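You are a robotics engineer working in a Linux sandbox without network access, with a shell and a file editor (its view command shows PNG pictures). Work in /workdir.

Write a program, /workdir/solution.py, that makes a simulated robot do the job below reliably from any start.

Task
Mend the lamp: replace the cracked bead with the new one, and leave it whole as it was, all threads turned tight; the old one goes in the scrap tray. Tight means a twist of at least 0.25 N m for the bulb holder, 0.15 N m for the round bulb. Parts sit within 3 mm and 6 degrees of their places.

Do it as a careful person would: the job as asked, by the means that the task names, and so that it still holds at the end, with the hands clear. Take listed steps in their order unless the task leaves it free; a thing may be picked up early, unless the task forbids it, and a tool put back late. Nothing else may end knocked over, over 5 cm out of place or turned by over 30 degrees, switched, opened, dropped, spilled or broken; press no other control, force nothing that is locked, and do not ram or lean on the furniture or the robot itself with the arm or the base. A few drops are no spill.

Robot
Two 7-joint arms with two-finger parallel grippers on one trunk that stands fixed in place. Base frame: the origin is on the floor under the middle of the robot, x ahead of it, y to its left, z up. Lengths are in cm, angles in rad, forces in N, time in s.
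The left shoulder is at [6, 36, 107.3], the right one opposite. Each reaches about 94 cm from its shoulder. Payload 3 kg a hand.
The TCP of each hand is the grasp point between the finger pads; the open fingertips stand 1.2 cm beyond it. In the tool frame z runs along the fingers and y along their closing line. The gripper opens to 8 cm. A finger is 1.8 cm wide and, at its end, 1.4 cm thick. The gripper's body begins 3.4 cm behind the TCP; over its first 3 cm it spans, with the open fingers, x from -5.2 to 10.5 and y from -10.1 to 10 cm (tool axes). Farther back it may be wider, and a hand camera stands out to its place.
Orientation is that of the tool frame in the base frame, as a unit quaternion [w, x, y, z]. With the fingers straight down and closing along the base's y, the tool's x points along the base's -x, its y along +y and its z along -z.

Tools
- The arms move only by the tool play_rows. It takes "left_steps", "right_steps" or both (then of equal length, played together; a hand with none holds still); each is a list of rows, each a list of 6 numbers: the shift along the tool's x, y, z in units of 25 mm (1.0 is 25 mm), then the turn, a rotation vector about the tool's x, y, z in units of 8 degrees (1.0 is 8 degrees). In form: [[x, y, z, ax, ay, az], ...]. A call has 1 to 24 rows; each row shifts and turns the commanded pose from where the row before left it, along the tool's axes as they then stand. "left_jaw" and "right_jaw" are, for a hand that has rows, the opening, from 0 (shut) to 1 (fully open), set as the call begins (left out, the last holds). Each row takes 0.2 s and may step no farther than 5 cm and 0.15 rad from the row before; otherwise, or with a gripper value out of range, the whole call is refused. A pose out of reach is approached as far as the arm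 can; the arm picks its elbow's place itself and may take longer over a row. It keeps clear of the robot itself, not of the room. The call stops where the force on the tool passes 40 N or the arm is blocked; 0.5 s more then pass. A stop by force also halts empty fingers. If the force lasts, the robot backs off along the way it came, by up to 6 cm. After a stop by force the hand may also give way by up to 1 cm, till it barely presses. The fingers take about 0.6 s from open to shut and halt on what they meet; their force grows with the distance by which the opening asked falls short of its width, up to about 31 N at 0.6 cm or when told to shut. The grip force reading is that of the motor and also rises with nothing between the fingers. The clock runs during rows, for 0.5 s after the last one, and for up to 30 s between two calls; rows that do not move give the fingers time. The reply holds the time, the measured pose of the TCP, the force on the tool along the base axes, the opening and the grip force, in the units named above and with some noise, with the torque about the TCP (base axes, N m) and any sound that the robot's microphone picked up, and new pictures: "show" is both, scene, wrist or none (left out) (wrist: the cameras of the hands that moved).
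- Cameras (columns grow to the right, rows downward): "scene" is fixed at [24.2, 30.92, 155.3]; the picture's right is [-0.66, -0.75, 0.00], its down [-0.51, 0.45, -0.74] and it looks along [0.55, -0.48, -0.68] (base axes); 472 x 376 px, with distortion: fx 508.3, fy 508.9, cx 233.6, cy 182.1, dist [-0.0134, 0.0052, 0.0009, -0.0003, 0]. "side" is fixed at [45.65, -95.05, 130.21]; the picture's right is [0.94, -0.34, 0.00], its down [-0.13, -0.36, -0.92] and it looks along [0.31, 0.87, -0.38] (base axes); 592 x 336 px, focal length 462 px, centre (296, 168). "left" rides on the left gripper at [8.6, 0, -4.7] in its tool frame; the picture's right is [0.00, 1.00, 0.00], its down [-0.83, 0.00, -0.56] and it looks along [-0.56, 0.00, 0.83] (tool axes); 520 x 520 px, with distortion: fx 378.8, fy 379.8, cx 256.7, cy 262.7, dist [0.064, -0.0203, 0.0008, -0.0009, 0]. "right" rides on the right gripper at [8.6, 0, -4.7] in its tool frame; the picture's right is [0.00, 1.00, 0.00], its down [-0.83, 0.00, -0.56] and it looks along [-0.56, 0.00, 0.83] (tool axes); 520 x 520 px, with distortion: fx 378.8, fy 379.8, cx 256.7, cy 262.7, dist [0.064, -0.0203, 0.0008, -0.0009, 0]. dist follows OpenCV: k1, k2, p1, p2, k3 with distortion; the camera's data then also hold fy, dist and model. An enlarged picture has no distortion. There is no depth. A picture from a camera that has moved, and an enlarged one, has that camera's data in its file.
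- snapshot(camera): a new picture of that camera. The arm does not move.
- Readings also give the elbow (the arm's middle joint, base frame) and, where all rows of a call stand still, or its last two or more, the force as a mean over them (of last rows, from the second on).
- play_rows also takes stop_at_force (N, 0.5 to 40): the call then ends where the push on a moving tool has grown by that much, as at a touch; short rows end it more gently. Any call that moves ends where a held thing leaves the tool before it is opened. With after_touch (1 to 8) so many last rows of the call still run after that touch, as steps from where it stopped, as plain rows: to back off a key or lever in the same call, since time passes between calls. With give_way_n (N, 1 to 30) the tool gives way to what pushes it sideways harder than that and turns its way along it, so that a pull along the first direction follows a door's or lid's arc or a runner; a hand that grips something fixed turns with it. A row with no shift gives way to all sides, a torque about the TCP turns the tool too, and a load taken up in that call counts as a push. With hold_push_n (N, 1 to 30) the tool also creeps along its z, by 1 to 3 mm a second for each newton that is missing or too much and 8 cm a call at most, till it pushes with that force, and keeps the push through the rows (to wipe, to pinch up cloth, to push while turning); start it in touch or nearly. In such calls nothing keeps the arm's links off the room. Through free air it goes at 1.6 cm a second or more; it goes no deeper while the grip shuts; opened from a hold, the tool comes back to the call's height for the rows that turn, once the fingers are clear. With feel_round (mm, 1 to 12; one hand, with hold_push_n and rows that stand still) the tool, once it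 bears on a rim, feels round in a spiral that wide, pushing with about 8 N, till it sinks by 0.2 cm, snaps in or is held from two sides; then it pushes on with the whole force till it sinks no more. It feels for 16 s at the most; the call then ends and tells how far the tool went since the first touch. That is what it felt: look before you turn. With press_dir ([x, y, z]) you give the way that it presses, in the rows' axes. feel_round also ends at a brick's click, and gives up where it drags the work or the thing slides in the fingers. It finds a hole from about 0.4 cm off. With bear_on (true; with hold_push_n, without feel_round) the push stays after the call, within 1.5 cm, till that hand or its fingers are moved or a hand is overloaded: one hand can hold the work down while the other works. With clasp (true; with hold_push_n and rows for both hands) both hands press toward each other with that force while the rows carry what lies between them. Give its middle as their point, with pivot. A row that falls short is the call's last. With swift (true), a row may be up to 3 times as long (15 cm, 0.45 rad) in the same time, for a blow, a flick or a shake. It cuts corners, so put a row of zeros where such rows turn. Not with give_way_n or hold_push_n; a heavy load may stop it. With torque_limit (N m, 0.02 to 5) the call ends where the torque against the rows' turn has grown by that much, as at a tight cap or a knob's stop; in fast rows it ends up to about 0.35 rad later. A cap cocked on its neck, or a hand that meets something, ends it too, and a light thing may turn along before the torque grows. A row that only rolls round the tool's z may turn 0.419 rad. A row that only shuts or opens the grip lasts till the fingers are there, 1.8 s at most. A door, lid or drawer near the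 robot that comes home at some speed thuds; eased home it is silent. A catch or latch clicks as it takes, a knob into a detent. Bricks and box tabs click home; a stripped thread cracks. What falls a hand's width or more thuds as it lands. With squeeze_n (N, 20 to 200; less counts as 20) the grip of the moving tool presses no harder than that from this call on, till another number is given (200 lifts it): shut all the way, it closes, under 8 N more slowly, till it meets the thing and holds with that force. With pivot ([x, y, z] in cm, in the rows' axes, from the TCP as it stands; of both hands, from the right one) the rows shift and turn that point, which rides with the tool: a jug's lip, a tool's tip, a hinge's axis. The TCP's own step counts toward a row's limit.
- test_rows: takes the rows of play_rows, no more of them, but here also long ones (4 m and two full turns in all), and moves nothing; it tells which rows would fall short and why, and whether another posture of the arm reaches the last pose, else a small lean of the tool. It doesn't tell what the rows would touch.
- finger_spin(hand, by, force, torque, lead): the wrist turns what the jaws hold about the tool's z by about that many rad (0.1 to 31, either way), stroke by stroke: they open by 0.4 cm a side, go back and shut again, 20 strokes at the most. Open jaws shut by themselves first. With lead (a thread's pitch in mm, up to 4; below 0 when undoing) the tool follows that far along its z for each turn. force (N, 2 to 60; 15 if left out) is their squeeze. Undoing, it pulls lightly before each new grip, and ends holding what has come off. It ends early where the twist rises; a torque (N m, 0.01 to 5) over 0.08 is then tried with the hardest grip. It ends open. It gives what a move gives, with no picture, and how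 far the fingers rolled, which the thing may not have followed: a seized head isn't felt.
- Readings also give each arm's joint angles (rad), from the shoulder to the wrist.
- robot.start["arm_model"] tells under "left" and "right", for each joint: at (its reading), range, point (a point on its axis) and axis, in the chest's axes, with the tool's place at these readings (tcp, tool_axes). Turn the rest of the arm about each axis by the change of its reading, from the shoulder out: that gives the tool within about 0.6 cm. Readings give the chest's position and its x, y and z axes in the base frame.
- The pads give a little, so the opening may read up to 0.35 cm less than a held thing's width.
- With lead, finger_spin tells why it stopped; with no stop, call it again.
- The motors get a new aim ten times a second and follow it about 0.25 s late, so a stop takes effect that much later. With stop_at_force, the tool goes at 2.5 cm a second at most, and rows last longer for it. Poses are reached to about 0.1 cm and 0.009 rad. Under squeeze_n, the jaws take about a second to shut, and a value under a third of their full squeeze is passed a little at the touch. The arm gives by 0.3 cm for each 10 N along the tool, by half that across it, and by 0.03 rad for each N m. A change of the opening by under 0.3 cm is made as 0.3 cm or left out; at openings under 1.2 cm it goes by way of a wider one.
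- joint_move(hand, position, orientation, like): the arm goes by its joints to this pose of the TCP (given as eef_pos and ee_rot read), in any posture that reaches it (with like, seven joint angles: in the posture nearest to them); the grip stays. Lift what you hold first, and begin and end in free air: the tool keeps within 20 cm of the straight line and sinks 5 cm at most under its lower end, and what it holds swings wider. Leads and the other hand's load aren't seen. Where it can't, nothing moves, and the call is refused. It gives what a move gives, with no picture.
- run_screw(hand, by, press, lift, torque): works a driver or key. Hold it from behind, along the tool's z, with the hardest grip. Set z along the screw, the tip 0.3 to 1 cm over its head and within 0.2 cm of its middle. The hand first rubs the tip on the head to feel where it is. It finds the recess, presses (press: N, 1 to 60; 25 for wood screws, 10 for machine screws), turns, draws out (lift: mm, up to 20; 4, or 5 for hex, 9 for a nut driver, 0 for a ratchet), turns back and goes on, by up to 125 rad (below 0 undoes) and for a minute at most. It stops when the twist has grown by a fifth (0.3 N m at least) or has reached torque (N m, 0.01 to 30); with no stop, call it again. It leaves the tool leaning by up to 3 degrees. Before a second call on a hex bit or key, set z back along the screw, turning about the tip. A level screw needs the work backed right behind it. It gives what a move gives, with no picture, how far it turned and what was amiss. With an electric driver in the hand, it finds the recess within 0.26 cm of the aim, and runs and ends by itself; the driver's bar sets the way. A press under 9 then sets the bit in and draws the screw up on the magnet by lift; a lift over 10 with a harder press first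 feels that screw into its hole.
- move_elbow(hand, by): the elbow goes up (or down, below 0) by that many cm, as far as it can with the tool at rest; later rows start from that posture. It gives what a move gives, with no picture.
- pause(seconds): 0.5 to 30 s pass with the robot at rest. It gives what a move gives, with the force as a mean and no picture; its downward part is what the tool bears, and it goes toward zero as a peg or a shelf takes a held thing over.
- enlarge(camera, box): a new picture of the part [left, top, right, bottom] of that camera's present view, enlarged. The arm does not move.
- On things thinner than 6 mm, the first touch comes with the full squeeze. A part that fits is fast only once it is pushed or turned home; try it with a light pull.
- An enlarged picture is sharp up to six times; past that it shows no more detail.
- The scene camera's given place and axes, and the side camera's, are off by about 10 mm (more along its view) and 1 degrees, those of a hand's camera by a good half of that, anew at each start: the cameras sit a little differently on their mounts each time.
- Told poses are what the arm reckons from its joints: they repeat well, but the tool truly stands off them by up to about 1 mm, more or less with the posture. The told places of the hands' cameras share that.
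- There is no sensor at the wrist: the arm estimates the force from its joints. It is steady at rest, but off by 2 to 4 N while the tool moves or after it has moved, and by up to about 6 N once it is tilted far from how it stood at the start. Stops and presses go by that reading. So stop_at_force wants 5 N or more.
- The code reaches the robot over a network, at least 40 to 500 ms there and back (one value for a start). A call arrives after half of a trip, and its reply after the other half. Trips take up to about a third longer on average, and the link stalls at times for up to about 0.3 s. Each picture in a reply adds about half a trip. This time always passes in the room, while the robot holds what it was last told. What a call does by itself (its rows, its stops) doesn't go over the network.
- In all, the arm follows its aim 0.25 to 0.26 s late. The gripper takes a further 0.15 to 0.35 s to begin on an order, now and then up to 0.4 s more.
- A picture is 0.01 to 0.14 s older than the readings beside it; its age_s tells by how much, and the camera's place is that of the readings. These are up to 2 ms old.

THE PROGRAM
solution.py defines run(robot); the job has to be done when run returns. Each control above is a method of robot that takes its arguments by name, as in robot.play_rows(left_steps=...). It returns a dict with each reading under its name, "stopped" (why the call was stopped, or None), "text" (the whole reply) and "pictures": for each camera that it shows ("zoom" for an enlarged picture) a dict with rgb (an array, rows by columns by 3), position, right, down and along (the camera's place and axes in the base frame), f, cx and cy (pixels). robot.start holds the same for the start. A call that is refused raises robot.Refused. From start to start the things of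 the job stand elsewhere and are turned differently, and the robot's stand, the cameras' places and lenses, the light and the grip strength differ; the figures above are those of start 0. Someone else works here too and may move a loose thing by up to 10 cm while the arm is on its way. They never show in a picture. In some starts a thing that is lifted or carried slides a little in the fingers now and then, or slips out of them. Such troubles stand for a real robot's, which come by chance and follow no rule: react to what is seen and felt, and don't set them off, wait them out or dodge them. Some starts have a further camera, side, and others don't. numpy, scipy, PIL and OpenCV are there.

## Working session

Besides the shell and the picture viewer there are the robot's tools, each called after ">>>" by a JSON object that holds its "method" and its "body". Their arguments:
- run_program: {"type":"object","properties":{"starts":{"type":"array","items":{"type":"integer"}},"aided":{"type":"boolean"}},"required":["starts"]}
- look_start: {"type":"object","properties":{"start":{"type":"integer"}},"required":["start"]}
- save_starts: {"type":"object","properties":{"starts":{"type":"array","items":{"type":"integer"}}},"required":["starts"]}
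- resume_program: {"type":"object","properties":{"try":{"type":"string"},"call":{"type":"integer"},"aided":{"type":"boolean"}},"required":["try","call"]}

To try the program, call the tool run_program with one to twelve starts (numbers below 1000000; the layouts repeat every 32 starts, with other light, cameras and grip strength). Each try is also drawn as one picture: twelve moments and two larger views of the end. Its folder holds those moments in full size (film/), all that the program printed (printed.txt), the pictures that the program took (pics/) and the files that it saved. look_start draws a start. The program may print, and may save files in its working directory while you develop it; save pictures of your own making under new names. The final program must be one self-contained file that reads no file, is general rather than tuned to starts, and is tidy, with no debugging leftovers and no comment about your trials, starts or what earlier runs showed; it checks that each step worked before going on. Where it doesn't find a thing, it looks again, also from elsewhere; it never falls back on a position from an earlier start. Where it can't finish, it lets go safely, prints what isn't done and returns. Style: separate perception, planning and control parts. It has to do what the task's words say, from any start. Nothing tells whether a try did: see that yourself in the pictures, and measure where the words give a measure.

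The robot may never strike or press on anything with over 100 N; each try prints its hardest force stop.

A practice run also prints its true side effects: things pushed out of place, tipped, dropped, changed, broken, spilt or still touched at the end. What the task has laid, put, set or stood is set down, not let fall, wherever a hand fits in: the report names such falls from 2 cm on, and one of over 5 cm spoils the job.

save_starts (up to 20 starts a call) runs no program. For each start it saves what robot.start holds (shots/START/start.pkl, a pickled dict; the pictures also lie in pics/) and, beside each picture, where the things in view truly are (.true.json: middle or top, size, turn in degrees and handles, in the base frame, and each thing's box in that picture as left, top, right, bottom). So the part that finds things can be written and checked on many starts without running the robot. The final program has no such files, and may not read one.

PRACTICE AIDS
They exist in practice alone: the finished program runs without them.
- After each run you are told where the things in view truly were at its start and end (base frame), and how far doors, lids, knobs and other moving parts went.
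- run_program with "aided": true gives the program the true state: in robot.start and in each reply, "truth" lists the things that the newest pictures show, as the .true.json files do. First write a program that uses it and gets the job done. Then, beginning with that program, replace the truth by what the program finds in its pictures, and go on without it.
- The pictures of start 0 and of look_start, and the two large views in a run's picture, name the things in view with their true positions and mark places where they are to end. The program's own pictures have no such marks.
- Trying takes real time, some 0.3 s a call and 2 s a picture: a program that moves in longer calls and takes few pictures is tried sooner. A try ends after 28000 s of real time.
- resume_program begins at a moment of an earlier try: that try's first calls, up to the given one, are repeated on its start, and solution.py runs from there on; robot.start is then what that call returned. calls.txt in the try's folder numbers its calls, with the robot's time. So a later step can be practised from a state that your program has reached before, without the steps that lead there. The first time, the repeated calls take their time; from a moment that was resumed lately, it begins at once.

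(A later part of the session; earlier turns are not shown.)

```bash
cd /workdir; wc -l src/*.py; cat dev/build.sh; cat dev/ed.py; ls runs | tail -5
```

```text
  180 src/00_head.py
  528 src/10_perception.py
  330 src/20_planning.py
  168 src/30_control.py
  554 src/40_job.py
 1760 total
#!/bin/bash
cd /workdir
S="src/00_head.py src/10_perception.py src/20_planning.py src/30_control.py src/40_job.py"
case $1 in
 dev) cat $S dev/hooks.py $2 > solution.py;;
 final) cat $S > solution.py;;
esac
python -c "import ast;ast.parse(open('solution.py').read())" && wc -l solution.py
def sub(f,a,b):
    s=open(f).read(); assert s.count(a)==1,(f,a,s.count(a)); open(f,'w').write(s.replace(a,b))
def between(f,a,b,new):
    s=open(f).read(); assert s.count(a)==1,(a,s.count(a)); i=s.index(a); j=s.index(b,i+1); open(f,'w').write(s[:i]+new+s[j:])
H,P,PL,C,J=[f'/workdir/src/{n}.py' for n in('00_head','10_perception','20_planning','30_control','40_job')]
037_start2024
038_start18
038_start2016
038_start2021
038_start2024
```

```bash
cd /workdir; cat src/00_head.py; cat src/20_planning.py
```

```text
"""Mend the bead lamp.

The right hand unscrews the lamp's top (holder, shade and bulb in one piece) and sets it aside
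with the collar and the ring, swaps the cracked bead for the new one, builds the lamp up again
and turns it tight. The left hand helps where a part or the tray is beyond the right one's reach.

Lengths are in cm, in the base frame unless said otherwise. A pose is the 6-vector
(x, y, z, lean x, lean y, spin): the thing is spun about the vertical and then leant by a level
rotation vector. With neither, a part stands upright and a hand points down.
"""
from dataclasses import dataclass, field, replace
from functools import cached_property

import cv2
import numpy as np
from scipy import ndimage
from scipy.optimize import least_squares
from scipy.spatial.transform import Rotation


# ======================================================================================
# The lamp, and shared geometry
# ======================================================================================

@dataclass(frozen=True)
class Part:
    """A round part. Its pose is that of the middle of its underside; heights count from there."""
    name: str
    height: float
    radius: float
    width: float = field(default=0.0, compare=False)    # between the fingers
    grip: float = field(default=0.0, compare=False)     # height of the point that is gripped


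NEW_BEAD = Part('new bead', 3.4, 2.3, 4.6, 1.7)
OLD_BEAD = Part('cracked bead', 3.4, 2.3, 4.6, 1.7)
RING = Part('ring', 1.0, 1.4, 2.8, 0.5)
COLLAR = Part('collar', 1.2, 1.2, 2.4, 0.6)
TOP = Part('lamp top', 8.8, 4.6, 4.5, 6.55)
TOP_BY_HOLDER = replace(TOP, width=3.8, grip=1.45)      # the same part, as it is taken when it lies on its bulb
BASE = Part('lamp base', 13.1, 6.3)
TRAY = Part('scrap tray', 2.2, 5.9)

FOOT_HEIGHT = 2.2
BASE_SEAT = 6.6             # where the bead sits on the base
SHADE_HEIGHT = 4.05
TRAY_SIZE = np.array([9.5, 8.5])
TRAY_FLOOR = 0.4
UP = np.array([0.0, 0.0, 1.0])
FINGERS_DOWN = np.diag([-1.0, 1.0, -1.0])


class Trouble(Exception):
    """A step did not work."""


def unit(v):
    return v / np.maximum(np.linalg.norm(v, axis=-1, keepdims=True), 1e-12)


def frame_of(pose):
    """A part's axes, as columns, at one pose or many."""
    pose = np.asarray(pose, float)
    lean = Rotation.from_rotvec(pose[..., 3:6] * [1, 1, 0])
    spin = Rotation.from_rotvec(pose[..., 3:6] * UP)
    return (lean * spin).as_matrix()


def axes_of(pose):
    """The tool's axes, as columns, at one pose or many."""
    return frame_of(pose) @ FINGERS_DOWN


def lean_toward(axis):
    """The level rotation vector that takes the vertical to this axis."""
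    return unit(np.cross(UP, axis))[..., :2] * np.arccos(np.clip(axis[..., 2:], -1, 1))


def pose_of(position, frame, spin_near=0.0):
    """The pose (or poses) with this frame whose spin is nearest to the given one."""
    lean = lean_toward(frame[..., 2])
    back = Rotation.from_rotvec(-np.insert(lean, 2, 0, axis=-1)).as_matrix() @ frame
    spin = np.arctan2(back[..., 1, 0], back[..., 0, 0])
    spin = spin + 2 * np.pi * np.round((spin_near - spin) / (2 * np.pi))
    return np.concatenate([position, lean, spin[..., None]], axis=-1)


def upright(point, spin=0.0):
    return np.array([*point[:3], 0, 0, spin], float)


def tilt_of(pose):
    return np.hypot(pose[..., 3], pose[..., 4])


def fallen(pose):
    return tilt_of(pose) > 0.6


def upturned(pose):
    return tilt_of(pose) > np.pi / 2


def point_on(pose, height):
    """The point at this height on a part's axis."""
    return pose[..., :3] + height * frame_of(pose)[..., 2]


def shifted(pose, by):
    """The pose (or poses), moved by a vector."""
    pose = np.array(pose, float)
    pose[..., :3] += by
    return pose


def at_height(pose, z):
    pose = np.array(pose, float)
    pose[..., 2] = z
    return pose


def backed_off(pose, distance):
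    """The tool's pose, drawn back along the fingers."""
    return shifted(pose, -distance * axes_of(pose)[..., 2])


def apart(a, b):
    """The level distance between two points or poses."""
    return np.linalg.norm(np.asarray(a)[..., :2] - np.asarray(b)[..., :2], axis=-1)


@dataclass
class Scene:
    """What is known of the table and of the things on it."""
    table: object = None                            # a TableMap
    places: dict = field(default_factory=dict)      # the pose of each thing that is off the rod
    stack: list = field(default_factory=list)       # the loose parts on the rod, lowest first

    def seat(self, part=None):
        """Where this part sits on the rod, or where the next one will."""
        below = self.stack[:self.stack.index(part)] if part in self.stack else self.stack
        return shifted(self.places[BASE], UP * (BASE_SEAT + sum(p.height for p in below)))

    def place(self, part):
        return self.seat(part) if part in self.stack else self.places.get(part)

    def things(self):
        """Every part whose place is known, with its pose."""
        return {**self.places, **{part: self.seat(part) for part in self.stack}}

    def forget(self, part):
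        self.places.pop(part, None)
        if part in self.stack:
            self.stack.remove(part)

    def put(self, part, pose):
        """Note where a part is: on the rod or elsewhere."""
        self.forget(part)
        if part is not TRAY and apart(pose, self.places[BASE]) < 1.0:
            self.stack.append(part)
        else:
            self.places[part] = pose

    def level_at(self, point):
        """The height of what a small part rests on here: the lamp's foot, the tray's floor or the table."""
        if apart(point, self.places[BASE]) < BASE.radius - 0.3:
            return self.table.level + FOOT_HEIGHT
        return self.table.level + TRAY_FLOOR * self.in_tray(point)

    def in_tray(self, point):
        tray = self.places.get(TRAY)
        return tray is not None and bool(np.all(np.abs((point[:3] - tray[:3]) @ frame_of(tray))[:2] < TRAY_SIZE / 2))

    def rod_tip(self):
        return point_on(self.places[BASE], BASE.height)

    def lamp_top(self):
        return max(self.rod_tip()[2], self.seat()[2])


# ======================================================================================
# Planning
# ======================================================================================

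APPROACH = 5.0              # the hand looks and lines up this far short of a grip
STRETCHED = 0.467           # the elbow's angle when the arm is straight
AMPLE = 2.5                 # clearance beyond which more is no better
FAIR = 1.0                  # clearance under which the other arm is thought of
SCANT = 0.6                 # clearance under which nothing else matters in the choice of a pose
LEAST = 0.1                 # clearance under which a move is not made
PALM = 3.25                 # nothing between the fingers may come farther behind the TCP
RIGHTING = np.radians(66)   # how far a fallen part is turned up at one go
CAMERA, CAMERA_AXIS = np.array([8.6, 0, -4.7]), np.array([-0.56, 0, 0.83])

# Balls (x, y, z, radius in the tool frame) that fill the hand, its camera and the last link.
HAND = np.array([(0, y, -5.6, 2.2) for y in range(-8, 9, 2)]
                + [(0, y, -9.4, 3.2) for y in (-7, -3.5, 0, 3.5, 7)]
                + [(-3.4, 0, -6.5, 1.8), (9, 0, -5.5, 2.1), (6, 0, -8, 1.4)]
                + [(0, 0, z, 4.6) for z in (-13, -16.5, -20.7, -24.5)])


def finger_balls(opening):
    y = opening / 2
    one = [(x, y + out, 1.2, 0) for x in (-0.9, 0.9) for out in (0, 1.4)]
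    one += [(0, y + 1.0, -0.6, 1.1), (0, y + 1.3, -2.3, 1.3)]
    return np.vstack([one, np.array(one) * [1, -1, 1, 1]])


class Kinematics:
    """Foretells an arm's posture along many paths at once."""

    def __init__(self, readings, side):
        model = readings['arm_model'][side]
        chest = np.array(readings['chest axes']).T
        self.rest = np.array(model['at'])
        self.limits = np.array(model['range'])
        self.points = np.array(model['point']) @ chest.T + readings['chest position']
        self.axes = unit(np.array(model['axis']) @ chest.T)
        self.tcp = chest @ model['tcp'] + readings['chest position']
        self.tool = chest @ np.array(model['tool_axes']).T
        self.shoulder = self.points[0]
        self.outward = np.sign(self.shoulder[1])
        self.to_elbow = np.sign(self.axes[4] @ (self.points[3] - self.points[4]))
        self.to_inside = -self.outward * np.sign(self.axes[5, 1])

    def forward(self, joints):
        """TCP, tool axes, and each joint's point and axis, for rows of joint angles."""
        turn = np.tile(np.eye(3), (len(joints), 1, 1))
        offset = np.zeros((len(joints), 3))
        points, axes = [], []
        for point, axis, angle in zip(self.points, self.axes, (joints - self.rest).T):
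            points.append(turn @ point + offset)
            axes.append(turn @ axis)
            turn = turn @ Rotation.from_rotvec(np.outer(angle, axis)).as_matrix()
            offset = points[-1] - turn @ point
        return turn @ self.tcp + offset, turn @ self.tool, np.stack(points, 1), np.stack(axes, 1)

    def follow(self, joints, poses):
        """The joint angles that reach the poses with the least motion, and the cm that remain."""
        wanted = axes_of(poses)
        for _ in range(3):
            tcp, tool, points, axes = self.forward(joints)
            error = np.c_[(poses[:, :3] - tcp) / 100, np.cross(tool, wanted, axis=1).sum(2) / 2]
            columns = np.concatenate([np.cross(axes, tcp[:, None] - points) / 100, axes], 2)
            gram = columns.transpose(0, 2, 1) @ columns + 2e-5 * np.eye(6)
            step = (columns @ np.linalg.solve(gram, error[..., None]))[..., 0]
            joints = joints + np.clip(step, -0.3, 0.3)
        return joints, 100 * np.linalg.norm(error[:, :3], axis=1)

    def balls(self, joints, fingers):
        """Centres and radii of balls that fill the fingers, the hand and the forearm."""
        tcp, tool, points, axes = self.forward(joints)
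        local = np.vstack([fingers, HAND, (0, 6 * self.outward, -12.8, 3.2)])
        centres = tcp[:, None] + local[:, :3] @ tool.transpose(0, 2, 1)
        wrist, back, inward = points[:, 5], self.to_elbow * axes[:, 4], self.to_inside * axes[:, 5]
        arm = [((wrist + tcp - 20.7 * tool[..., 2]) / 2, 5.5), (wrist, 5.5), (wrist + 5 * inward, 5.5)]
        arm += [(wrist + k * back + 8.5 * inward, 4.6) for k in (0, 6, 12, 18)]
        arm += [(wrist + k * back, 6.0) for k in (22, 28, 34, 40)]
        return (np.concatenate([centres, np.stack([c for c, _ in arm], 1)], 1),
                np.r_[local[:, 3], [r for _, r in arm]])


@dataclass
class Plan:
    pose: np.ndarray
    margin: float           # the least clearance or spare reach on the way there


def attitudes(arm, point, pitches=(0,), rolls=(0,)):
    """Tool poses at a point for every spin that the wrist allows, and these pitches and rolls in degrees.

    A pitch turns the hand about its closing line, the camera going up; a roll tips that line.
    """
    spins = arm.heading(point) + arm.model.outward * np.arange(-3.4, 1.9, 0.2)
    angles = np.stack(np.meshgrid(spins, np.radians(pitches), np.radians(rolls)), -1).reshape(-1, 3)
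    return pose_of(np.tile(point[:3], (len(angles), 1)), Rotation.from_euler('ZYX', angles).as_matrix(), angles[:, 0])


class Planner:
    """Chooses poses and places so that the arms reach them and touch nothing on the way."""

    def __init__(self, scene):
        self.scene = scene

    # ---- ways and clearances

    def travel_height(self, held=None):
        return self.scene.lamp_top() + (TOP.grip + 2.8 if held == TOP else 6.0)

    def gate(self, arm):
        """Where the hand comes to the table and leaves it: before the edge, well clear of the left corner."""
        table = self.scene.table
        point = [table.front - 6, min(arm.model.shoulder[1], table.left - 16), self.travel_height() + 6]
        return upright(point, arm.heading(point))

    def route(self, arm, goal):
        """Up, across, and down to just short of the goal (or goals)."""
        near, height = backed_off(goal, APPROACH), self.travel_height(arm.held)
        first = self.gate(arm) if arm.resting else at_height(arm.aim, max(arm.aim[2], height))
        return [first, at_height(near, np.maximum(height, near[..., 2])), near]

    def leaving(self, arm):
        """The way off the table. The hand comes upright, and unwinds as far as there is room."""
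        gate = self.gate(arm)
        goals = attitudes(arm, shifted(gate, -APPROACH * UP))
        return self.route(arm, self.best(arm, goals, arm.width, cost=0.5 * np.abs(goals[:, 5] - gate[5])).pose)

    def columns(self, without):
        """The known things as upright cylinders: x, y, radius, top."""
        found = []
        for part, pose in self.scene.things().items():
            if part is BASE:
                x, y, z = pose[:3]
                found += [(x, y, BASE.radius, z + FOOT_HEIGHT), (x, y, 2.3, z + BASE_SEAT - 1)]
                found += [] if BASE in without else [(x, y, 0.6, z + BASE.height)]
            elif part is not TRAY and part not in without:
                for points in (piece.points for piece in pieces_of(part, pose)):
                    found.append((*points.mean(0)[:2], apart(points, points.mean(0)).max(), points[:, 2].max()))
        return found

    def distance(self, points, without=()):
        """From points to the nearest thing on or beside the table."""
        table, tray = self.scene.table, self.scene.places.get(TRAY)
        x, y, z = np.moveaxis(points, -1, 0)
        # A drying rack stands against the table's left edge and leans out over its front part.
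        gaps = [(table.front + 28.8 - (z - table.level) / 3 - x, table.left + 1.7 - y)]
        gaps += [(np.hypot(x - cx, y - cy) - radius, z - top) for cx, cy, radius, top in self.columns(without)]
        if tray is not None:
            to_wall = (np.abs((points - tray[:3]) @ frame_of(tray))[..., :2] - TRAY_SIZE / 2 + 0.15).max(-1)
            gaps.append((np.abs(to_wall) - 0.15, z - tray[2] - TRAY.height))
        return np.min([table.distance(points), *(np.hypot(*np.maximum(gap, 0)) for gap in gaps)], axis=0)

    def margins(self, arm, goals, opening, without=()):
        """For each goal, the least clearance or spare reach on the way there."""
        model, fingers = arm.model, finger_balls(opening)
        corners = [np.broadcast_to(p, goals.shape) for p in [arm.aim, *self.route(arm, goals), goals]]
        joints = np.tile(arm.joints, (len(goals), 1))
        margin = np.full(len(goals), AMPLE)
        for leg, steps in enumerate((6, 12, 4, 3)):
            for share in np.arange(1, steps + 1) / steps:
                joints, short = model.follow(joints, corners[leg] + share * (corners[leg + 1] - corners[leg]))
                if leg == 0:
                    continue
                centres, radii = model.balls(joints, fingers)
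                clearance = self.distance(centres, without) - radii
                above = centres[..., 2] - radii - self.scene.table.level
                to_limit = np.minimum(joints - model.limits[:, 0], model.limits[:, 1] - joints).min(1)
                margin = np.min([margin,
                                 clearance[:, :len(fingers)].min(1) * 4,
                                 clearance[:, len(fingers):].min(1),
                                 above[:, len(fingers):].min(1) + 0.7,
                                 (joints[:, 3] - STRETCHED - 0.15) * 9,
                                 (to_limit - 0.08) * 12,
                                 (0.3 - short) * 12], axis=0)
        return margin

    def best(self, arm, goals, opening, without=(), cost=0.0, limit=AMPLE):
        """The best of the goals; plain poses are preferred. The limit caps each goal's margin."""
        margin = np.minimum(self.margins(arm, goals, opening, without), limit)
        effort = 0.06 * np.abs(goals[:, 5] - arm.aim[5]) + 0.08 * np.abs(goals[:, 5] - arm.heading(goals))
        choice = np.argmax(margin - 10 * np.maximum(SCANT - margin, 0) - effort - 0.3 * tilt_of(goals) - cost)
        return Plan(goals[choice], margin[choice])

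    # ---- looking

    def vantage(self, arm, point, taken=(), distances=(30, 38)):
        """A pose from which the camera has the point in its middle, from another side than those taken."""
        poses = attitudes(arm, point, (-20, 0, 20))
        poses = np.vstack([shifted(poses, -axes_of(poses) @ (CAMERA + d * CAMERA_AXIS)) for d in distances])
        poses = poses[poses[:, 2] > self.travel_height(arm.held) - 2]
        alike = sum(np.maximum(1.6 - np.abs(poses[:, 5] - pose[5]), 0) for pose in taken)
        return self.best(arm, poses, 8, cost=alike + 0.03 * np.linalg.norm(poses[:, :3] - point[:3], axis=1))

    # ---- taking

    def rise_for_rod(self, poses):
        """How much higher the hand must be for its palm to clear the rod's tip."""
        along = axes_of(poses)[..., 2]
        behind = ((poses[..., :3] - self.scene.rod_tip()) * along).sum(-1) + 0.45 * np.sin(tilt_of(poses))
        return np.maximum(behind - PALM, 0) / -along[..., 2]

    def round_part(self, part, place, poses, on_rod):
        """The poses, moved to where the fingers reach well round the part, and how far short of that they stay."""
        poses = np.array(poses)
        poses[..., :3] = point_on(place, part.grip) - axes_of(poses)[..., 2] * (-0.3 if part is TOP else 0.5)
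        fingers = finger_balls(part.width)
        tips = poses[..., 2, None] + axes_of(poses)[..., 2, :] @ fingers[fingers[:, 3] == 0, :3].T
        rise = np.maximum(solid(part, place)[:, 2].min() + 0.13 + 0.25 * tilt_of(poses) - tips.min(-1), 0)
        if on_rod:
            rise = np.maximum(rise, self.rise_for_rod(poses))
        return shifted(poses, rise[..., None] * UP), rise

    def grips(self, part, place, poses, on_rod):
        """Grips with these attitudes, their costs, and the things that the hand may come close to."""
        poses, rise = self.round_part(part, place, poses, on_rod)
        return poses, 1.2 * rise, (part, BASE, *self.scene.stack) if on_rod else (part,)

    def grip(self, arm, part, for_rod=False):
        """The best grip on a part; for the rod, one in which it can be put on there."""
        scene = self.scene
        place, on_rod, opening = scene.place(part), part in scene.stack, part.width + 1.6
        if fallen(place):
            return self.righting_grip(arm, part)
        bead = part in (NEW_BEAD, OLD_BEAD)
        pitches, rolls = (0,) if on_rod and part is not OLD_BEAD else (-15, 0, 15, 30, 44), (0,)
        if bead and not (on_rod or for_rod):
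            pitches, rolls = (*pitches, 53), (-20, -10, 0, 10, 20)
        if part in (RING, COLLAR) and not on_rod and place[2] > scene.table.level + FOOT_HEIGHT / 2:
            pitches = (-30, *pitches)       # on the lamp's foot, the hand must lean away from the rod
        poses, cost, near = self.grips(part, place, attitudes(arm, place, pitches, rolls), on_rod)
        cost = cost + 2 * np.abs(axes_of(poses)[:, 2, 1]) + (not bead) * tilt_of(poses)
        limit = AMPLE
        if for_rod:
            there, short, close = self.grips(part, scene.seat(), attitudes(arm, scene.seat(), pitches), True)
            by_pitch = self.margins(arm, there, opening, close).reshape(len(pitches), -1).max(1)
            limit, cost = by_pitch.repeat(len(poses) // len(pitches)), cost + 0.7 * short
        return self.best(arm, poses, opening, near, cost, limit)

    def righting_grip(self, arm, part):
        """A grip on a fallen part in which the hand can turn it toward upright, about the closing line."""
        place = self.scene.place(part)
        way = np.arctan2(-place[3], place[4])
        swing = min(tilt_of(place), RIGHTING)
        angles = np.array([(way + side * np.pi, np.radians(pitch), 0)
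                           for side in range(-3, 4) for pitch in range(-30, 64, 6)])
        poses = pose_of(np.zeros((len(angles), 3)), Rotation.from_euler('ZYX', angles).as_matrix(), angles[:, 0])
        afterwards = angles[:, 1] - swing * np.cos(angles[:, 0] - way)
        askew = np.arccos(np.clip(frame_of(poses)[:, :, 2] @ frame_of(place)[:, 2], -1, 1))
        # The palm must keep clear of the top's shade: on the bulb's side of it, or on the holder's.
        least, most = (0, 1.2) if part is TOP else (1.65, 2.2) if part is TOP_BY_HOLDER else (0, 2.2)
        usable = (np.abs(poses[:, 5] - arm.heading(place)) < 3.5) & (askew >= least) & (askew < most)
        usable &= (afterwards > (-0.7 if part is TOP else -0.45)) & (afterwards < 0.9)
        if not usable.any():
            return Plan(place, -np.inf)
        poses, cost, near = self.grips(part, place, poses[usable], False)
        return self.best(arm, poses, part.width + 1.6, near, cost + np.abs(afterwards[usable]))

    def hindrance(self, arm, part):
        """The loose part without which this one could be taken, or None."""
        places, room = self.scene.places, {}
        for other in {TOP, NEW_BEAD, COLLAR, RING} & set(places) - {part}:
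            cleared = replace(self.scene, places={p: pose for p, pose in places.items() if p != other})
            room[other] = Planner(cleared).grip(arm, part).margin
        return max((other for other in room if room[other] > LEAST), key=room.get, default=None)

    # ---- putting

    def placing(self, arm, point, without=()):
        """The best pose that has the held part upright on a point, or as nearly so as it can be turned."""
        tilt = max(arm.taken_at - RIGHTING, 0)
        spins = attitudes(arm, point)[:, 5]
        turns = Rotation.from_rotvec(np.outer(spins - arm.load()[5], UP))
        lean = turns.apply([*unit(arm.load()[3:5]) * tilt, 0])[:, :2]
        places = np.c_[np.tile(point[:3], (len(spins), 1)), lean, spins]
        places[:, 2] += point[2] - solid(arm.held, places[0])[:, 2].min()
        return self.best(arm, arm.tool_for(places), arm.held.width + 1.4, without)

    def mounting(self, arm):
        return self.placing(arm, self.scene.seat(), (BASE, *self.scene.stack))

    def setting_aside(self, arm, users, avoid=()):
        """The best pose that has the held part on a free spot which the given arms reach.

        The spot keeps its distance from each of the (point, distance) pairs that are to be avoided.
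        """
        spots = [s for s in self.free_spots(arm.held, users) if all(apart(s, point) > far for point, far in avoid)]
        plans = []
        for spot in spots[:60:5]:
            plans.append(self.placing(arm, spot))
            if plans[-1].margin > 0.8 * AMPLE:
                break
        return max(plans, key=lambda p: p.margin, default=Plan(arm.aim, -np.inf))

    def discarding(self, arm):
        """The best pose that has the cracked bead on the tray's floor."""
        tray = self.scene.places[TRAY]
        held = arm.held is OLD_BEAD
        middle = axes_of(arm.pose).T @ (point_on(arm.load(), OLD_BEAD.grip) - arm.pose[:3]) if held else 0.5 * UP
        toward = unit((arm.model.shoulder - tray[:3]) * [1, 1, 0])
        poses = attitudes(arm, tray[:3] + UP * (TRAY_FLOOR + 2.0), (-15, 0, 15, 30, 44, 54), (-12, 0, 12))
        poses = shifted(poses, -axes_of(poses) @ middle)
        # A far tray may be reached only with the bead off its middle, or a little short of its floor.
        nearer, higher = np.repeat([(0, 0), (1.2, 0), (1.2, 0.6), (1.2, 1.2)], len(poses), axis=0).T
        poses = shifted(np.tile(poses, (4, 1)), np.outer(nearer, toward) + np.outer(higher, UP))
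        up = axes_of(arm.pose).T @ frame_of(arm.load())[:, 2] if held else -UP
        tipped = np.arccos(np.clip(axes_of(poses)[:, 2] @ up, -1, 1))
        return self.best(arm, poses, OLD_BEAD.width + 0.6, (OLD_BEAD,), 0.4 * nearer + 1.5 * higher + 0.8 * tipped)

    def free_spots(self, part, arms):
        """Free places on the table that these arms reach easily, the handiest first."""
        table, lamp = self.scene.table, self.scene.places[BASE]
        x, y = (g.ravel() for g in np.meshgrid(np.arange(table.front + 6, table.front + 34, 1.5),
                                               np.arange(lamp[1] - 36, table.left - 6, 1.5)))
        spots = np.c_[x, y, np.full(len(x), table.level)]
        room = self.distance(spots + UP, (part,)) - part.radius
        headroom = self.distance(spots + UP * (part.grip + 5), (part,))
        reach = np.max([apart(spots, arm.model.shoulder) for arm in arms], axis=0)
        cost = (0.12 * apart(spots, lamp) + 0.5 * np.maximum(5 - room, 0)
                + 0.5 * np.maximum(11 - headroom, 0) + 0.3 * np.maximum(table.front + 11 - x, 0)
                + 0.3 * np.maximum(y - table.left + 13, 0) + 0.3 * np.maximum(reach - 70, 0))
        if len(arms) == 1:
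            cost += 0.25 * np.maximum(y - lamp[1] + 13, 0)
        # A tall part is kept out from under the forearm's way to the things still to be reached.
        for far in {NEW_BEAD, TRAY} & set(self.scene.places) - {part}:
            way = arms[0].heading(spots) - arms[0].heading(self.scene.places[far])
            cost += 0.05 * part.height * np.maximum(13 - reach * np.abs(way), 0)
        usable = (room > 2.8) & (reach < 78)
        return spots[usable][np.argsort(cost[usable])]
```

```bash
cd /workdir; cat src/30_control.py; sed -n 1,270p src/40_job.py
```

```text
# ======================================================================================
# Control
# ======================================================================================

MAX_ROWS = 24
FIRM = 12.0                 # N: a push that seats a part and is well above the noise of the force reading


class Arm:
    """One arm: its readings, the pose it was last told, what it holds, and its basic moves."""

    def __init__(self, robot, side):
        self.robot, self.side = robot, side
        self.model, self.camera = Kinematics(robot.start, side), Camera()
        self.read(robot.start)
        self.aim = self.pose.copy()
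        self.resting = False
        self.held = None
        self.grasp = None       # the held part's axes and place in the tool frame
        self.taken_at = 0.0     # its tilt when it was taken

    def heading(self, point):
        way = np.asarray(point)[..., :2] - self.model.shoulder[:2]
        return np.arctan2(way[..., 1], way[..., 0])

    def read(self, reply):
        def reading(name):
            return np.array(reply[f'{self.side}_{name}'], float)

        self.reply = reply
        self.joints, self.width = reading('joint angles'), float(reading('width'))
        self.force = reading('mean force' if f'{self.side}_mean force' in reply else 'wrist_force')
        self.twist = reading('moment')[2]
        position, axes = reading('eef_pos'), Rotation.from_quat(np.roll(reading('ee_rot'), -1)).as_matrix()
        self.pose = pose_of(position, axes @ FINGERS_DOWN, self.heading(position) + self.model.outward * self.joints[6])

    # ---- the held part

    def hold(self, part, place):
        """Note that the part is in the fingers and has this pose now."""
        axes = axes_of(self.pose)
        self.held = part
        self.grasp = axes.T @ frame_of(np.r_[place[:5], self.pose[5]]), axes.T @ (place[:3] - self.pose[:3])

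    def load(self):
        """The held part's pose."""
        axes = axes_of(self.pose)
        return pose_of(self.pose[:3] + axes @ self.grasp[1], axes @ self.grasp[0], self.pose[5])

    def tool_for(self, place):
        """The tool's pose (or poses) that has the held part at this one."""
        axes = frame_of(place) @ self.grasp[0].T
        return pose_of(place[..., :3] - axes @ self.grasp[1], axes @ FINGERS_DOWN, place[..., 5])

    def height_to_rest(self, level):
        """The TCP's height at which the held part would touch this level."""
        return self.pose[2] + level - solid(self.held, self.load())[:, 2].min()

    # ---- moves

    def play(self, poses, opening=None, **options):
        """Go through the poses, one to a row. Returns why the call was stopped, if it was."""
        rows, last = [], self.aim
        for pose in poses:
            axes = axes_of(last)
            turn = Rotation.from_matrix(axes.T @ axes_of(pose)).as_rotvec()
            rows.append(np.round(np.r_[axes.T @ (pose - last)[:3] / 2.5, turn / np.radians(8)], 6).tolist())
            last = pose
        if opening is not None:
            options[f'{self.side}_jaw'] = float(np.clip(opening / 8, 0, 1))
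        try:
            self.read(self.robot.play_rows(**{f'{self.side}_steps': rows}, **options))
        except self.robot.Refused as refusal:
            raise Trouble(f'a move of the {self.side} arm was refused: {refusal}') from None
        stopped = self.reply['stopped']
        self.aim = np.array(self.pose if stopped else last)
        if self.held and self.width < self.held.width - 0.9:
            part, self.held = self.held, None
            raise Trouble(f'the {part.name} slipped out of the fingers')
        return stopped

    def move(self, *corners, opening=None):
        """Through free air, easing in and out at each corner."""
        calls, last = [[]], self.aim
        for corner in corners:
            change = corner - last
            rows = max(np.linalg.norm(change[:3]) / 2.8, (np.hypot(*change[3:5]) + abs(change[5])) / 0.09)
            pieces = int(rows // (MAX_ROWS - 1)) + 1
            share = np.arange(1, int(rows / pieces) + 2) / (int(rows / pieces) + 1)
            for piece in range(pieces):
                if len(calls[-1]) + len(share) > MAX_ROWS:
                    calls.append([])
                calls[-1] += list(last + np.outer(piece + share ** 2 * (3 - 2 * share), change) / pieces)
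            last = corner
        self.resting = False
        for poses in calls:
            stopped = self.play(poses, opening)
            if stopped:
                raise Trouble(f'the {self.side} arm was stopped on its way: {stopped}')
        if np.linalg.norm((self.pose - self.aim)[:3]) > 0.4:
            self.aim = self.pose.copy()

    def settle(self, goal, within=0.1):
        """Move to the goal and take out what error is left."""
        self.move(goal)
        for _ in range(2):
            error = (goal - self.pose)[:3]
            if np.linalg.norm(error) > within:
                self.play([shifted(self.aim, error)] * 2)

    def sink_to(self, goal):
        """Come down on the goal, taking out the error without turning back, for friction would bring it in again."""
        self.move(shifted(goal, 1.4 * UP))
        for height in (0.7, 0.0):
            self.play([shifted(goal, height * UP + (self.aim - self.pose)[:3])] * 2)

    def feel_toward(self, goal, step, force=6.0):
        """Go straight to the goal in short steps. True if something was met before it."""
        change = goal - self.aim
        count = int(max(np.linalg.norm(change[:3]) / step, np.linalg.norm(change[3:]) / 0.05)) + 1
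        poses = list(np.linspace(self.aim, goal, count + 1)[1:])
        for first in range(0, count, MAX_ROWS):
            if self.play(poses[first:first + MAX_ROWS], stop_at_force=force):
                return True
        return False

    def lower(self, goal, beyond=0.9):
        """Lower the held part till it bears, at about the goal. Returns how far above that it ended."""
        if self.pose[2] > goal[2] + 1.3:
            self.feel_toward(shifted(goal, UP), 0.3, FIRM)
        for _ in range(4):
            if not self.feel_toward(shifted(goal, -beyond * UP), 0.1, FIRM) or self.pose[2] < goal[2] + 0.3:
                break
        return self.pose[2] - goal[2]

    def nudge(self, by):
        self.play([shifted(self.aim, by)] * 3)

    def set_opening(self, opening):
        self.play([self.aim], opening)

    def shut_on(self, part):
        self.set_opening(0)
        if abs(self.width + 0.2 - part.width) > 0.45:
            raise Trouble(f'the fingers missed the {part.name}')

    def roll(self, angle, rise=0.0, **options):
        """Spin about the fingers' axis, anticlockwise seen from above."""
        goal = self.aim + [0, 0, rise, 0, 0, angle]
        return self.play(np.linspace(self.aim, goal, int(abs(angle) / 0.38) + 2)[1:], **options)

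    def press(self, force, unloaded):
        """Bear down with this force, and with none sideways."""
        for _ in range(8):
            load = self.force - unloaded
            if abs(load[2] - force) < 0.05 * force + 1.9:
                return
            self.nudge([load[0] / 120, load[1] / 120, np.clip((load[2] - force) / 22, -0.4, 0.4)])

    def ease_off(self):
        """Stop bearing down."""
        self.nudge(UP * (self.pose[2] - self.aim[2]))

    def take_view(self):
        self.play([self.aim], show='wrist')
        return View(self.camera, self.reply['pictures'][self.side], self.pose, self.width)


class Workspace:
    """Brings the arms to the table, one at a time, and lets them look for things."""

    # Views of the lamp for the camera's calibration: x, y, height over the lamp's top, pitch, spin.
    ROUNDS = [(-3, 0, 11, 0, 0), (-5, 0, 6, -0.45, 0), (0, 0, 5, 0, -1.2), (0, 0, 6, 0, 0.4),
              (0, 0, 5, 0, 1.7), (0, 0, 7, 0, 3.0), (-4, 0, 8, 0.4, 3.0)]
    MISTAKABLE = (RING, COLLAR, TOP)    # one view may mislead about where or how these lie

    def __init__(self, robot):
        self.right, self.left = Arm(robot, 'right'), Arm(robot, 'left')
        self.active = self.right
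        self.surveyed = False
        self.scene = Scene(stack=[OLD_BEAD, RING, COLLAR, TOP])
        self.eyes, self.planner = Eyes(self.scene), Planner(self.scene)

    def rest(self, arm):
        """Draw the hand up and back, off the table."""
        if arm.resting:
            return
        x, y, z = arm.model.shoulder
        if self.scene.table:
            way = self.planner.leaving(arm)
        else:
            way = [np.r_[min(arm.aim[0], x + 42), arm.aim[1] + 5 * arm.model.outward, arm.aim[2:]]]
        arm.move(*way, upright([x + 30, 1.25 * y, z + 6]))
        arm.resting = True

    def use(self, arm):
        """Let this arm have the table."""
        if arm is not self.active:
            self.rest(self.active)
            self.active = arm
        if not arm.camera.calibrated:
            views = []
            for _ in range(2):
                views.append(self.look_at(arm, point_on(self.scene.places[BASE], 5), [v.tool for v in views]))
            self.eyes.calibrate(views, 0.1)
            if not arm.camera.calibrated:
                raise Trouble(f'the {arm.side} camera could not be calibrated')

    def travel(self, arm, plan, purpose, opening=None):
        """To just short of the planned pose."""
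        if plan.margin < LEAST:
            raise Trouble(f'there is no room to {purpose}')
        arm.move(*self.planner.route(arm, plan.pose), opening=opening)

    def look(self, arm):
        """A view from where the hand is. It also tells how a held part sits."""
        view = arm.take_view()
        if arm.held:
            arm.hold(arm.held, self.eyes.in_hand(view, arm.held, arm.load()))
            view.foreground += pieces_of(arm.held, arm.load())
        return view

    def look_at(self, arm, point, taken=()):
        plan = self.planner.vantage(arm, point, taken)
        if plan.margin > SCANT:
            arm.move(*self.planner.route(arm, plan.pose)[:2], plan.pose, opening=None if arm.held else 8)
        return self.look(arm)

    def views_round(self, arm, point):
        """Views from where the hand is, then of the point from three sides, then of the whole table."""
        if not arm.resting:
            yield self.look(arm)
        table, taken = self.scene.table, []
        for _ in range(3):
            view = self.look_at(arm, np.r_[point[:2], table.level + 2], taken)
            taken.append(view.tool)
            yield view
        for y in table.left - np.array([10, 30, 50]):
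            for x in table.front + np.array([10, 28]):
                yield self.look_at(arm, np.array([x, y, table.level]))
                yield self.look_at(arm, np.array([x, y, table.level]), [arm.pose])

    def locate(self, arm, part, around=None):
        """Find a thing anew. True if the hand did not have to move for it."""
        if around is None:
            around = self.scene.things().get(part, self.scene.places[BASE])
        for count, view in enumerate(self.views_round(arm, around)):
            if not self.eyes.spot(view, part, around):
                continue
            if part not in self.MISTAKABLE or apart(self.scene.places.get(part, around), around) < 2:
                return count == 0
            if self.confirm(arm, part):
                return False
        if part is not BASE:
            self.scene.forget(part)
        raise Trouble(f'the {part.name} is nowhere to be seen')

    def confirm(self, arm, part):
        """Look from other sides at a part that has turned up in a new place. True if it is seen there again."""
        place, taken = self.scene.place(part), []
        for _ in range(3):
            taken.append(arm.pose)
            pose = self.eyes.find(self.look_at(arm, place, taken), part, place, 3)
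            if pose is not None and apart(point_on(pose, part.grip), point_on(place, part.grip)) < 1.0:
                self.scene.put(part, pose)
                return True
        self.scene.forget(part)
        return False

    def survey(self):
        """Find the lamp, calibrate the right camera on it, find the rest and map the table."""
        arm, scene, eyes = self.right, self.scene, self.eyes
        self.rest(self.left)
        views = []
        for ahead, across in ((46, 2), (46, 32), (40, 17), (40, -14)):
            arm.move(upright(arm.model.shoulder + [ahead, across, 11]), opening=8)
            views.append(self.look(arm))
            if len(views) > 1 and eyes.find_lamp(views):
                break
        else:
            raise Trouble('the lamp is nowhere to be seen')
        for x, y, height, pitch, spin in self.ROUNDS:
            lamp = scene.places[BASE]
            way = Rotation.from_rotvec(UP * arm.heading(lamp))
            frame = (way * Rotation.from_euler('ZY', [spin, pitch])).as_matrix()
            point = np.r_[lamp[:2], scene.lamp_top() + height] + way.apply([x, y, 0])
            arm.move(pose_of(point, frame, arm.heading(lamp) + spin))
            views.append(self.look(arm))
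            eyes.calibrate(views, 1.5)
        if not arm.camera.calibrated:
            raise Trouble('the right camera could not be calibrated')
        eyes.map_table(views)
        for part in (TRAY, NEW_BEAD):
            if not any(eyes.spot(view, part, scene.places[BASE]) for view in views[::-1]):
                self.locate(arm, part)
        eyes.map_table(views)
        self.surveyed = True


class Thread:
    """Turns the lamp's top by its bulb, stroke by stroke."""

    STROKE = np.radians(190)
    FIRST_TURN = np.radians(35)
    STEP = np.radians(8)
    RESERVE = np.radians(100)       # of the turn by which the top came off, so much may have been under load
    RISE = 0.1 / (2 * np.pi)        # cm for each rad
    # N: pushes that keep the lamp's foot from rocking and turning along while the top is turned.
    UNDOING, RUNNING, BRACING = 13, 21, 26
    SNUG = 0.25                     # N m: a twist that tells that the top has come to its seat
    # Friction may be part of the twist, so far more is wanted than the task asks; less with each further step.
    TIGHT = (0.52, 0.46, 0.40, 0.34)

    def __init__(self, space):
        self.space, self.arm, self.scene = space, space.right, space.scene
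        self.slack = 0.0            # how far the top is known to turn before it comes to its seat
        self.twist = 0.0            # to which it has been turned tight
        self.anchor = None          # the base's pose before the first of a series of strokes

    def top(self):
        """The top's pose on its thread."""
        return shifted(self.scene.seat(TOP), UP * self.slack * self.RISE)

    def bulb(self):
        """Where the bulb is to be taken. An error of aim walks the foot along, so the aim leans against its drift."""
        base = self.scene.places[BASE]
        if self.anchor is None or apart(base, self.anchor) > 3:
            self.anchor = base
        back = (self.anchor - base)[:3]
        return point_on(self.top(), TOP.grip - 0.1) + np.clip(back * [0.4, 0.4, 1], -0.2, 0.2)

    def regrip(self, spin):
        """Open, turn the hand to this spin from its heading and take the bulb. Returns the unloaded force."""
        arm = self.arm
        arm.held = None
        arm.set_opening(TOP.width + 1.2)
        spin += arm.heading(arm.pose)
        arm.roll(spin - arm.aim[5])
        self.space.eyes.follow_base(arm.take_view())
        arm.settle(upright(self.bulb(), spin))
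        unloaded = arm.force
        arm.shut_on(TOP)
        return unloaded

    def holds(self, unloaded):
        """Pull lightly: does the top stay down?"""
        arm = self.arm
        arm.press(0, unloaded)
        lifted = shifted(arm.aim, UP)
        for _ in range(3):
            if not arm.feel_toward(lifted, 0.08, 5.5):
                return arm.force[2] - unloaded[2] < -8
            if arm.pose[2] < lifted[2] - 0.75:
                break
        return True

    def undo(self):
        """Unscrew the top. It ends in the fingers, just off its thread."""
        arm, self.anchor = self.arm, None
        for _ in range(16):
            unloaded = self.regrip(-0.85)
            arm.hold(TOP, self.top())
            arm.press(self.UNDOING, unloaded)
            arm.roll(self.STROKE, self.STROKE * self.RISE)
            if not self.holds(unloaded):
                return
            self.slack += self.STROKE
            arm.press(0, unloaded)
        arm.held = None
        raise Trouble('the bulb holder does not come off')

    def catch(self, unloaded):
        """Give the top, which was just put on, a short turn. True if its thread has caught."""
        self.arm.press(6, unloaded)
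        self.arm.roll(-self.FIRST_TURN)
        if not self.holds(unloaded):
            return False
        self.slack -= self.FIRST_TURN
        self.arm.press(0, unloaded)
        return True

    def run_on(self):
        """Screw the top on briskly, as far as its thread is known to run free."""
        arm = self.arm
        while self.slack > self.RESERVE + 0.3:
            unloaded = self.regrip(self.STROKE - 0.85)
            arm.press(self.RUNNING, unloaded)
            angle, before = min(self.STROKE, self.slack - self.RESERVE), arm.pose[5]
            resisted = arm.roll(-angle, -angle * self.RISE, torque_limit=0.25)
            turned = before - arm.pose[5]
            self.slack = 0.0 if resisted and turned < 0.5 else self.slack - max(turned, 0.1)
            arm.ease_off()

    def turn_by_feel(self, steps):
        """Turn by so many short steps, or till the twist rises. Returns the twist that was on the bulb at the end."""
        arm = self.arm
        arm.press(self.BRACING, self.regrip(2.9))
        twists = [arm.twist]
        for _ in range(steps):
            arm.roll(-self.STEP)
            twists.append(arm.twist)
            if np.mean(twists[-2:]) - np.mean(twists[:-5][-6:] or twists[:1]) > 1.1 * self.SNUG:
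                break
        # The reading drifts as the arm moves, so the twist is told by what goes when the fingers let go.
        arm.ease_off()
        arm.set_opening(TOP.width + 1.2)
        return twists[-1] - arm.twist

    def do_up(self):
        """Screw the top on and turn it tight. The twist goes through the bulb, which gets as tight."""
        self.anchor = None
        self.run_on()
        for _ in range(12):
            twist = self.turn_by_feel(30)
            for wanted in self.TIGHT:
                if twist > wanted:
                    self.twist = twist
                    return
                if twist < self.SNUG:
                    break
                twist = self.turn_by_feel(1)
        raise Trouble('the bulb holder does not get tight')


class Hands:
    """Takes parts and puts them down."""

    ROUND_ABOUT = [(0, 0, 0)] + [(0.26 * np.cos(a), 0.26 * np.sin(a), 0) for a in np.arange(6) * np.pi / 3]

    def __init__(self, space, thread):
        self.space, self.thread = space, thread
        self.scene, self.planner = space.scene, space.planner
        self.part = None            # the one last handled

    def reach_for(self, arm, part, for_rod=False):
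        """Bring the open fingers round the part."""
        self.part = part
        for _ in range(5):
```

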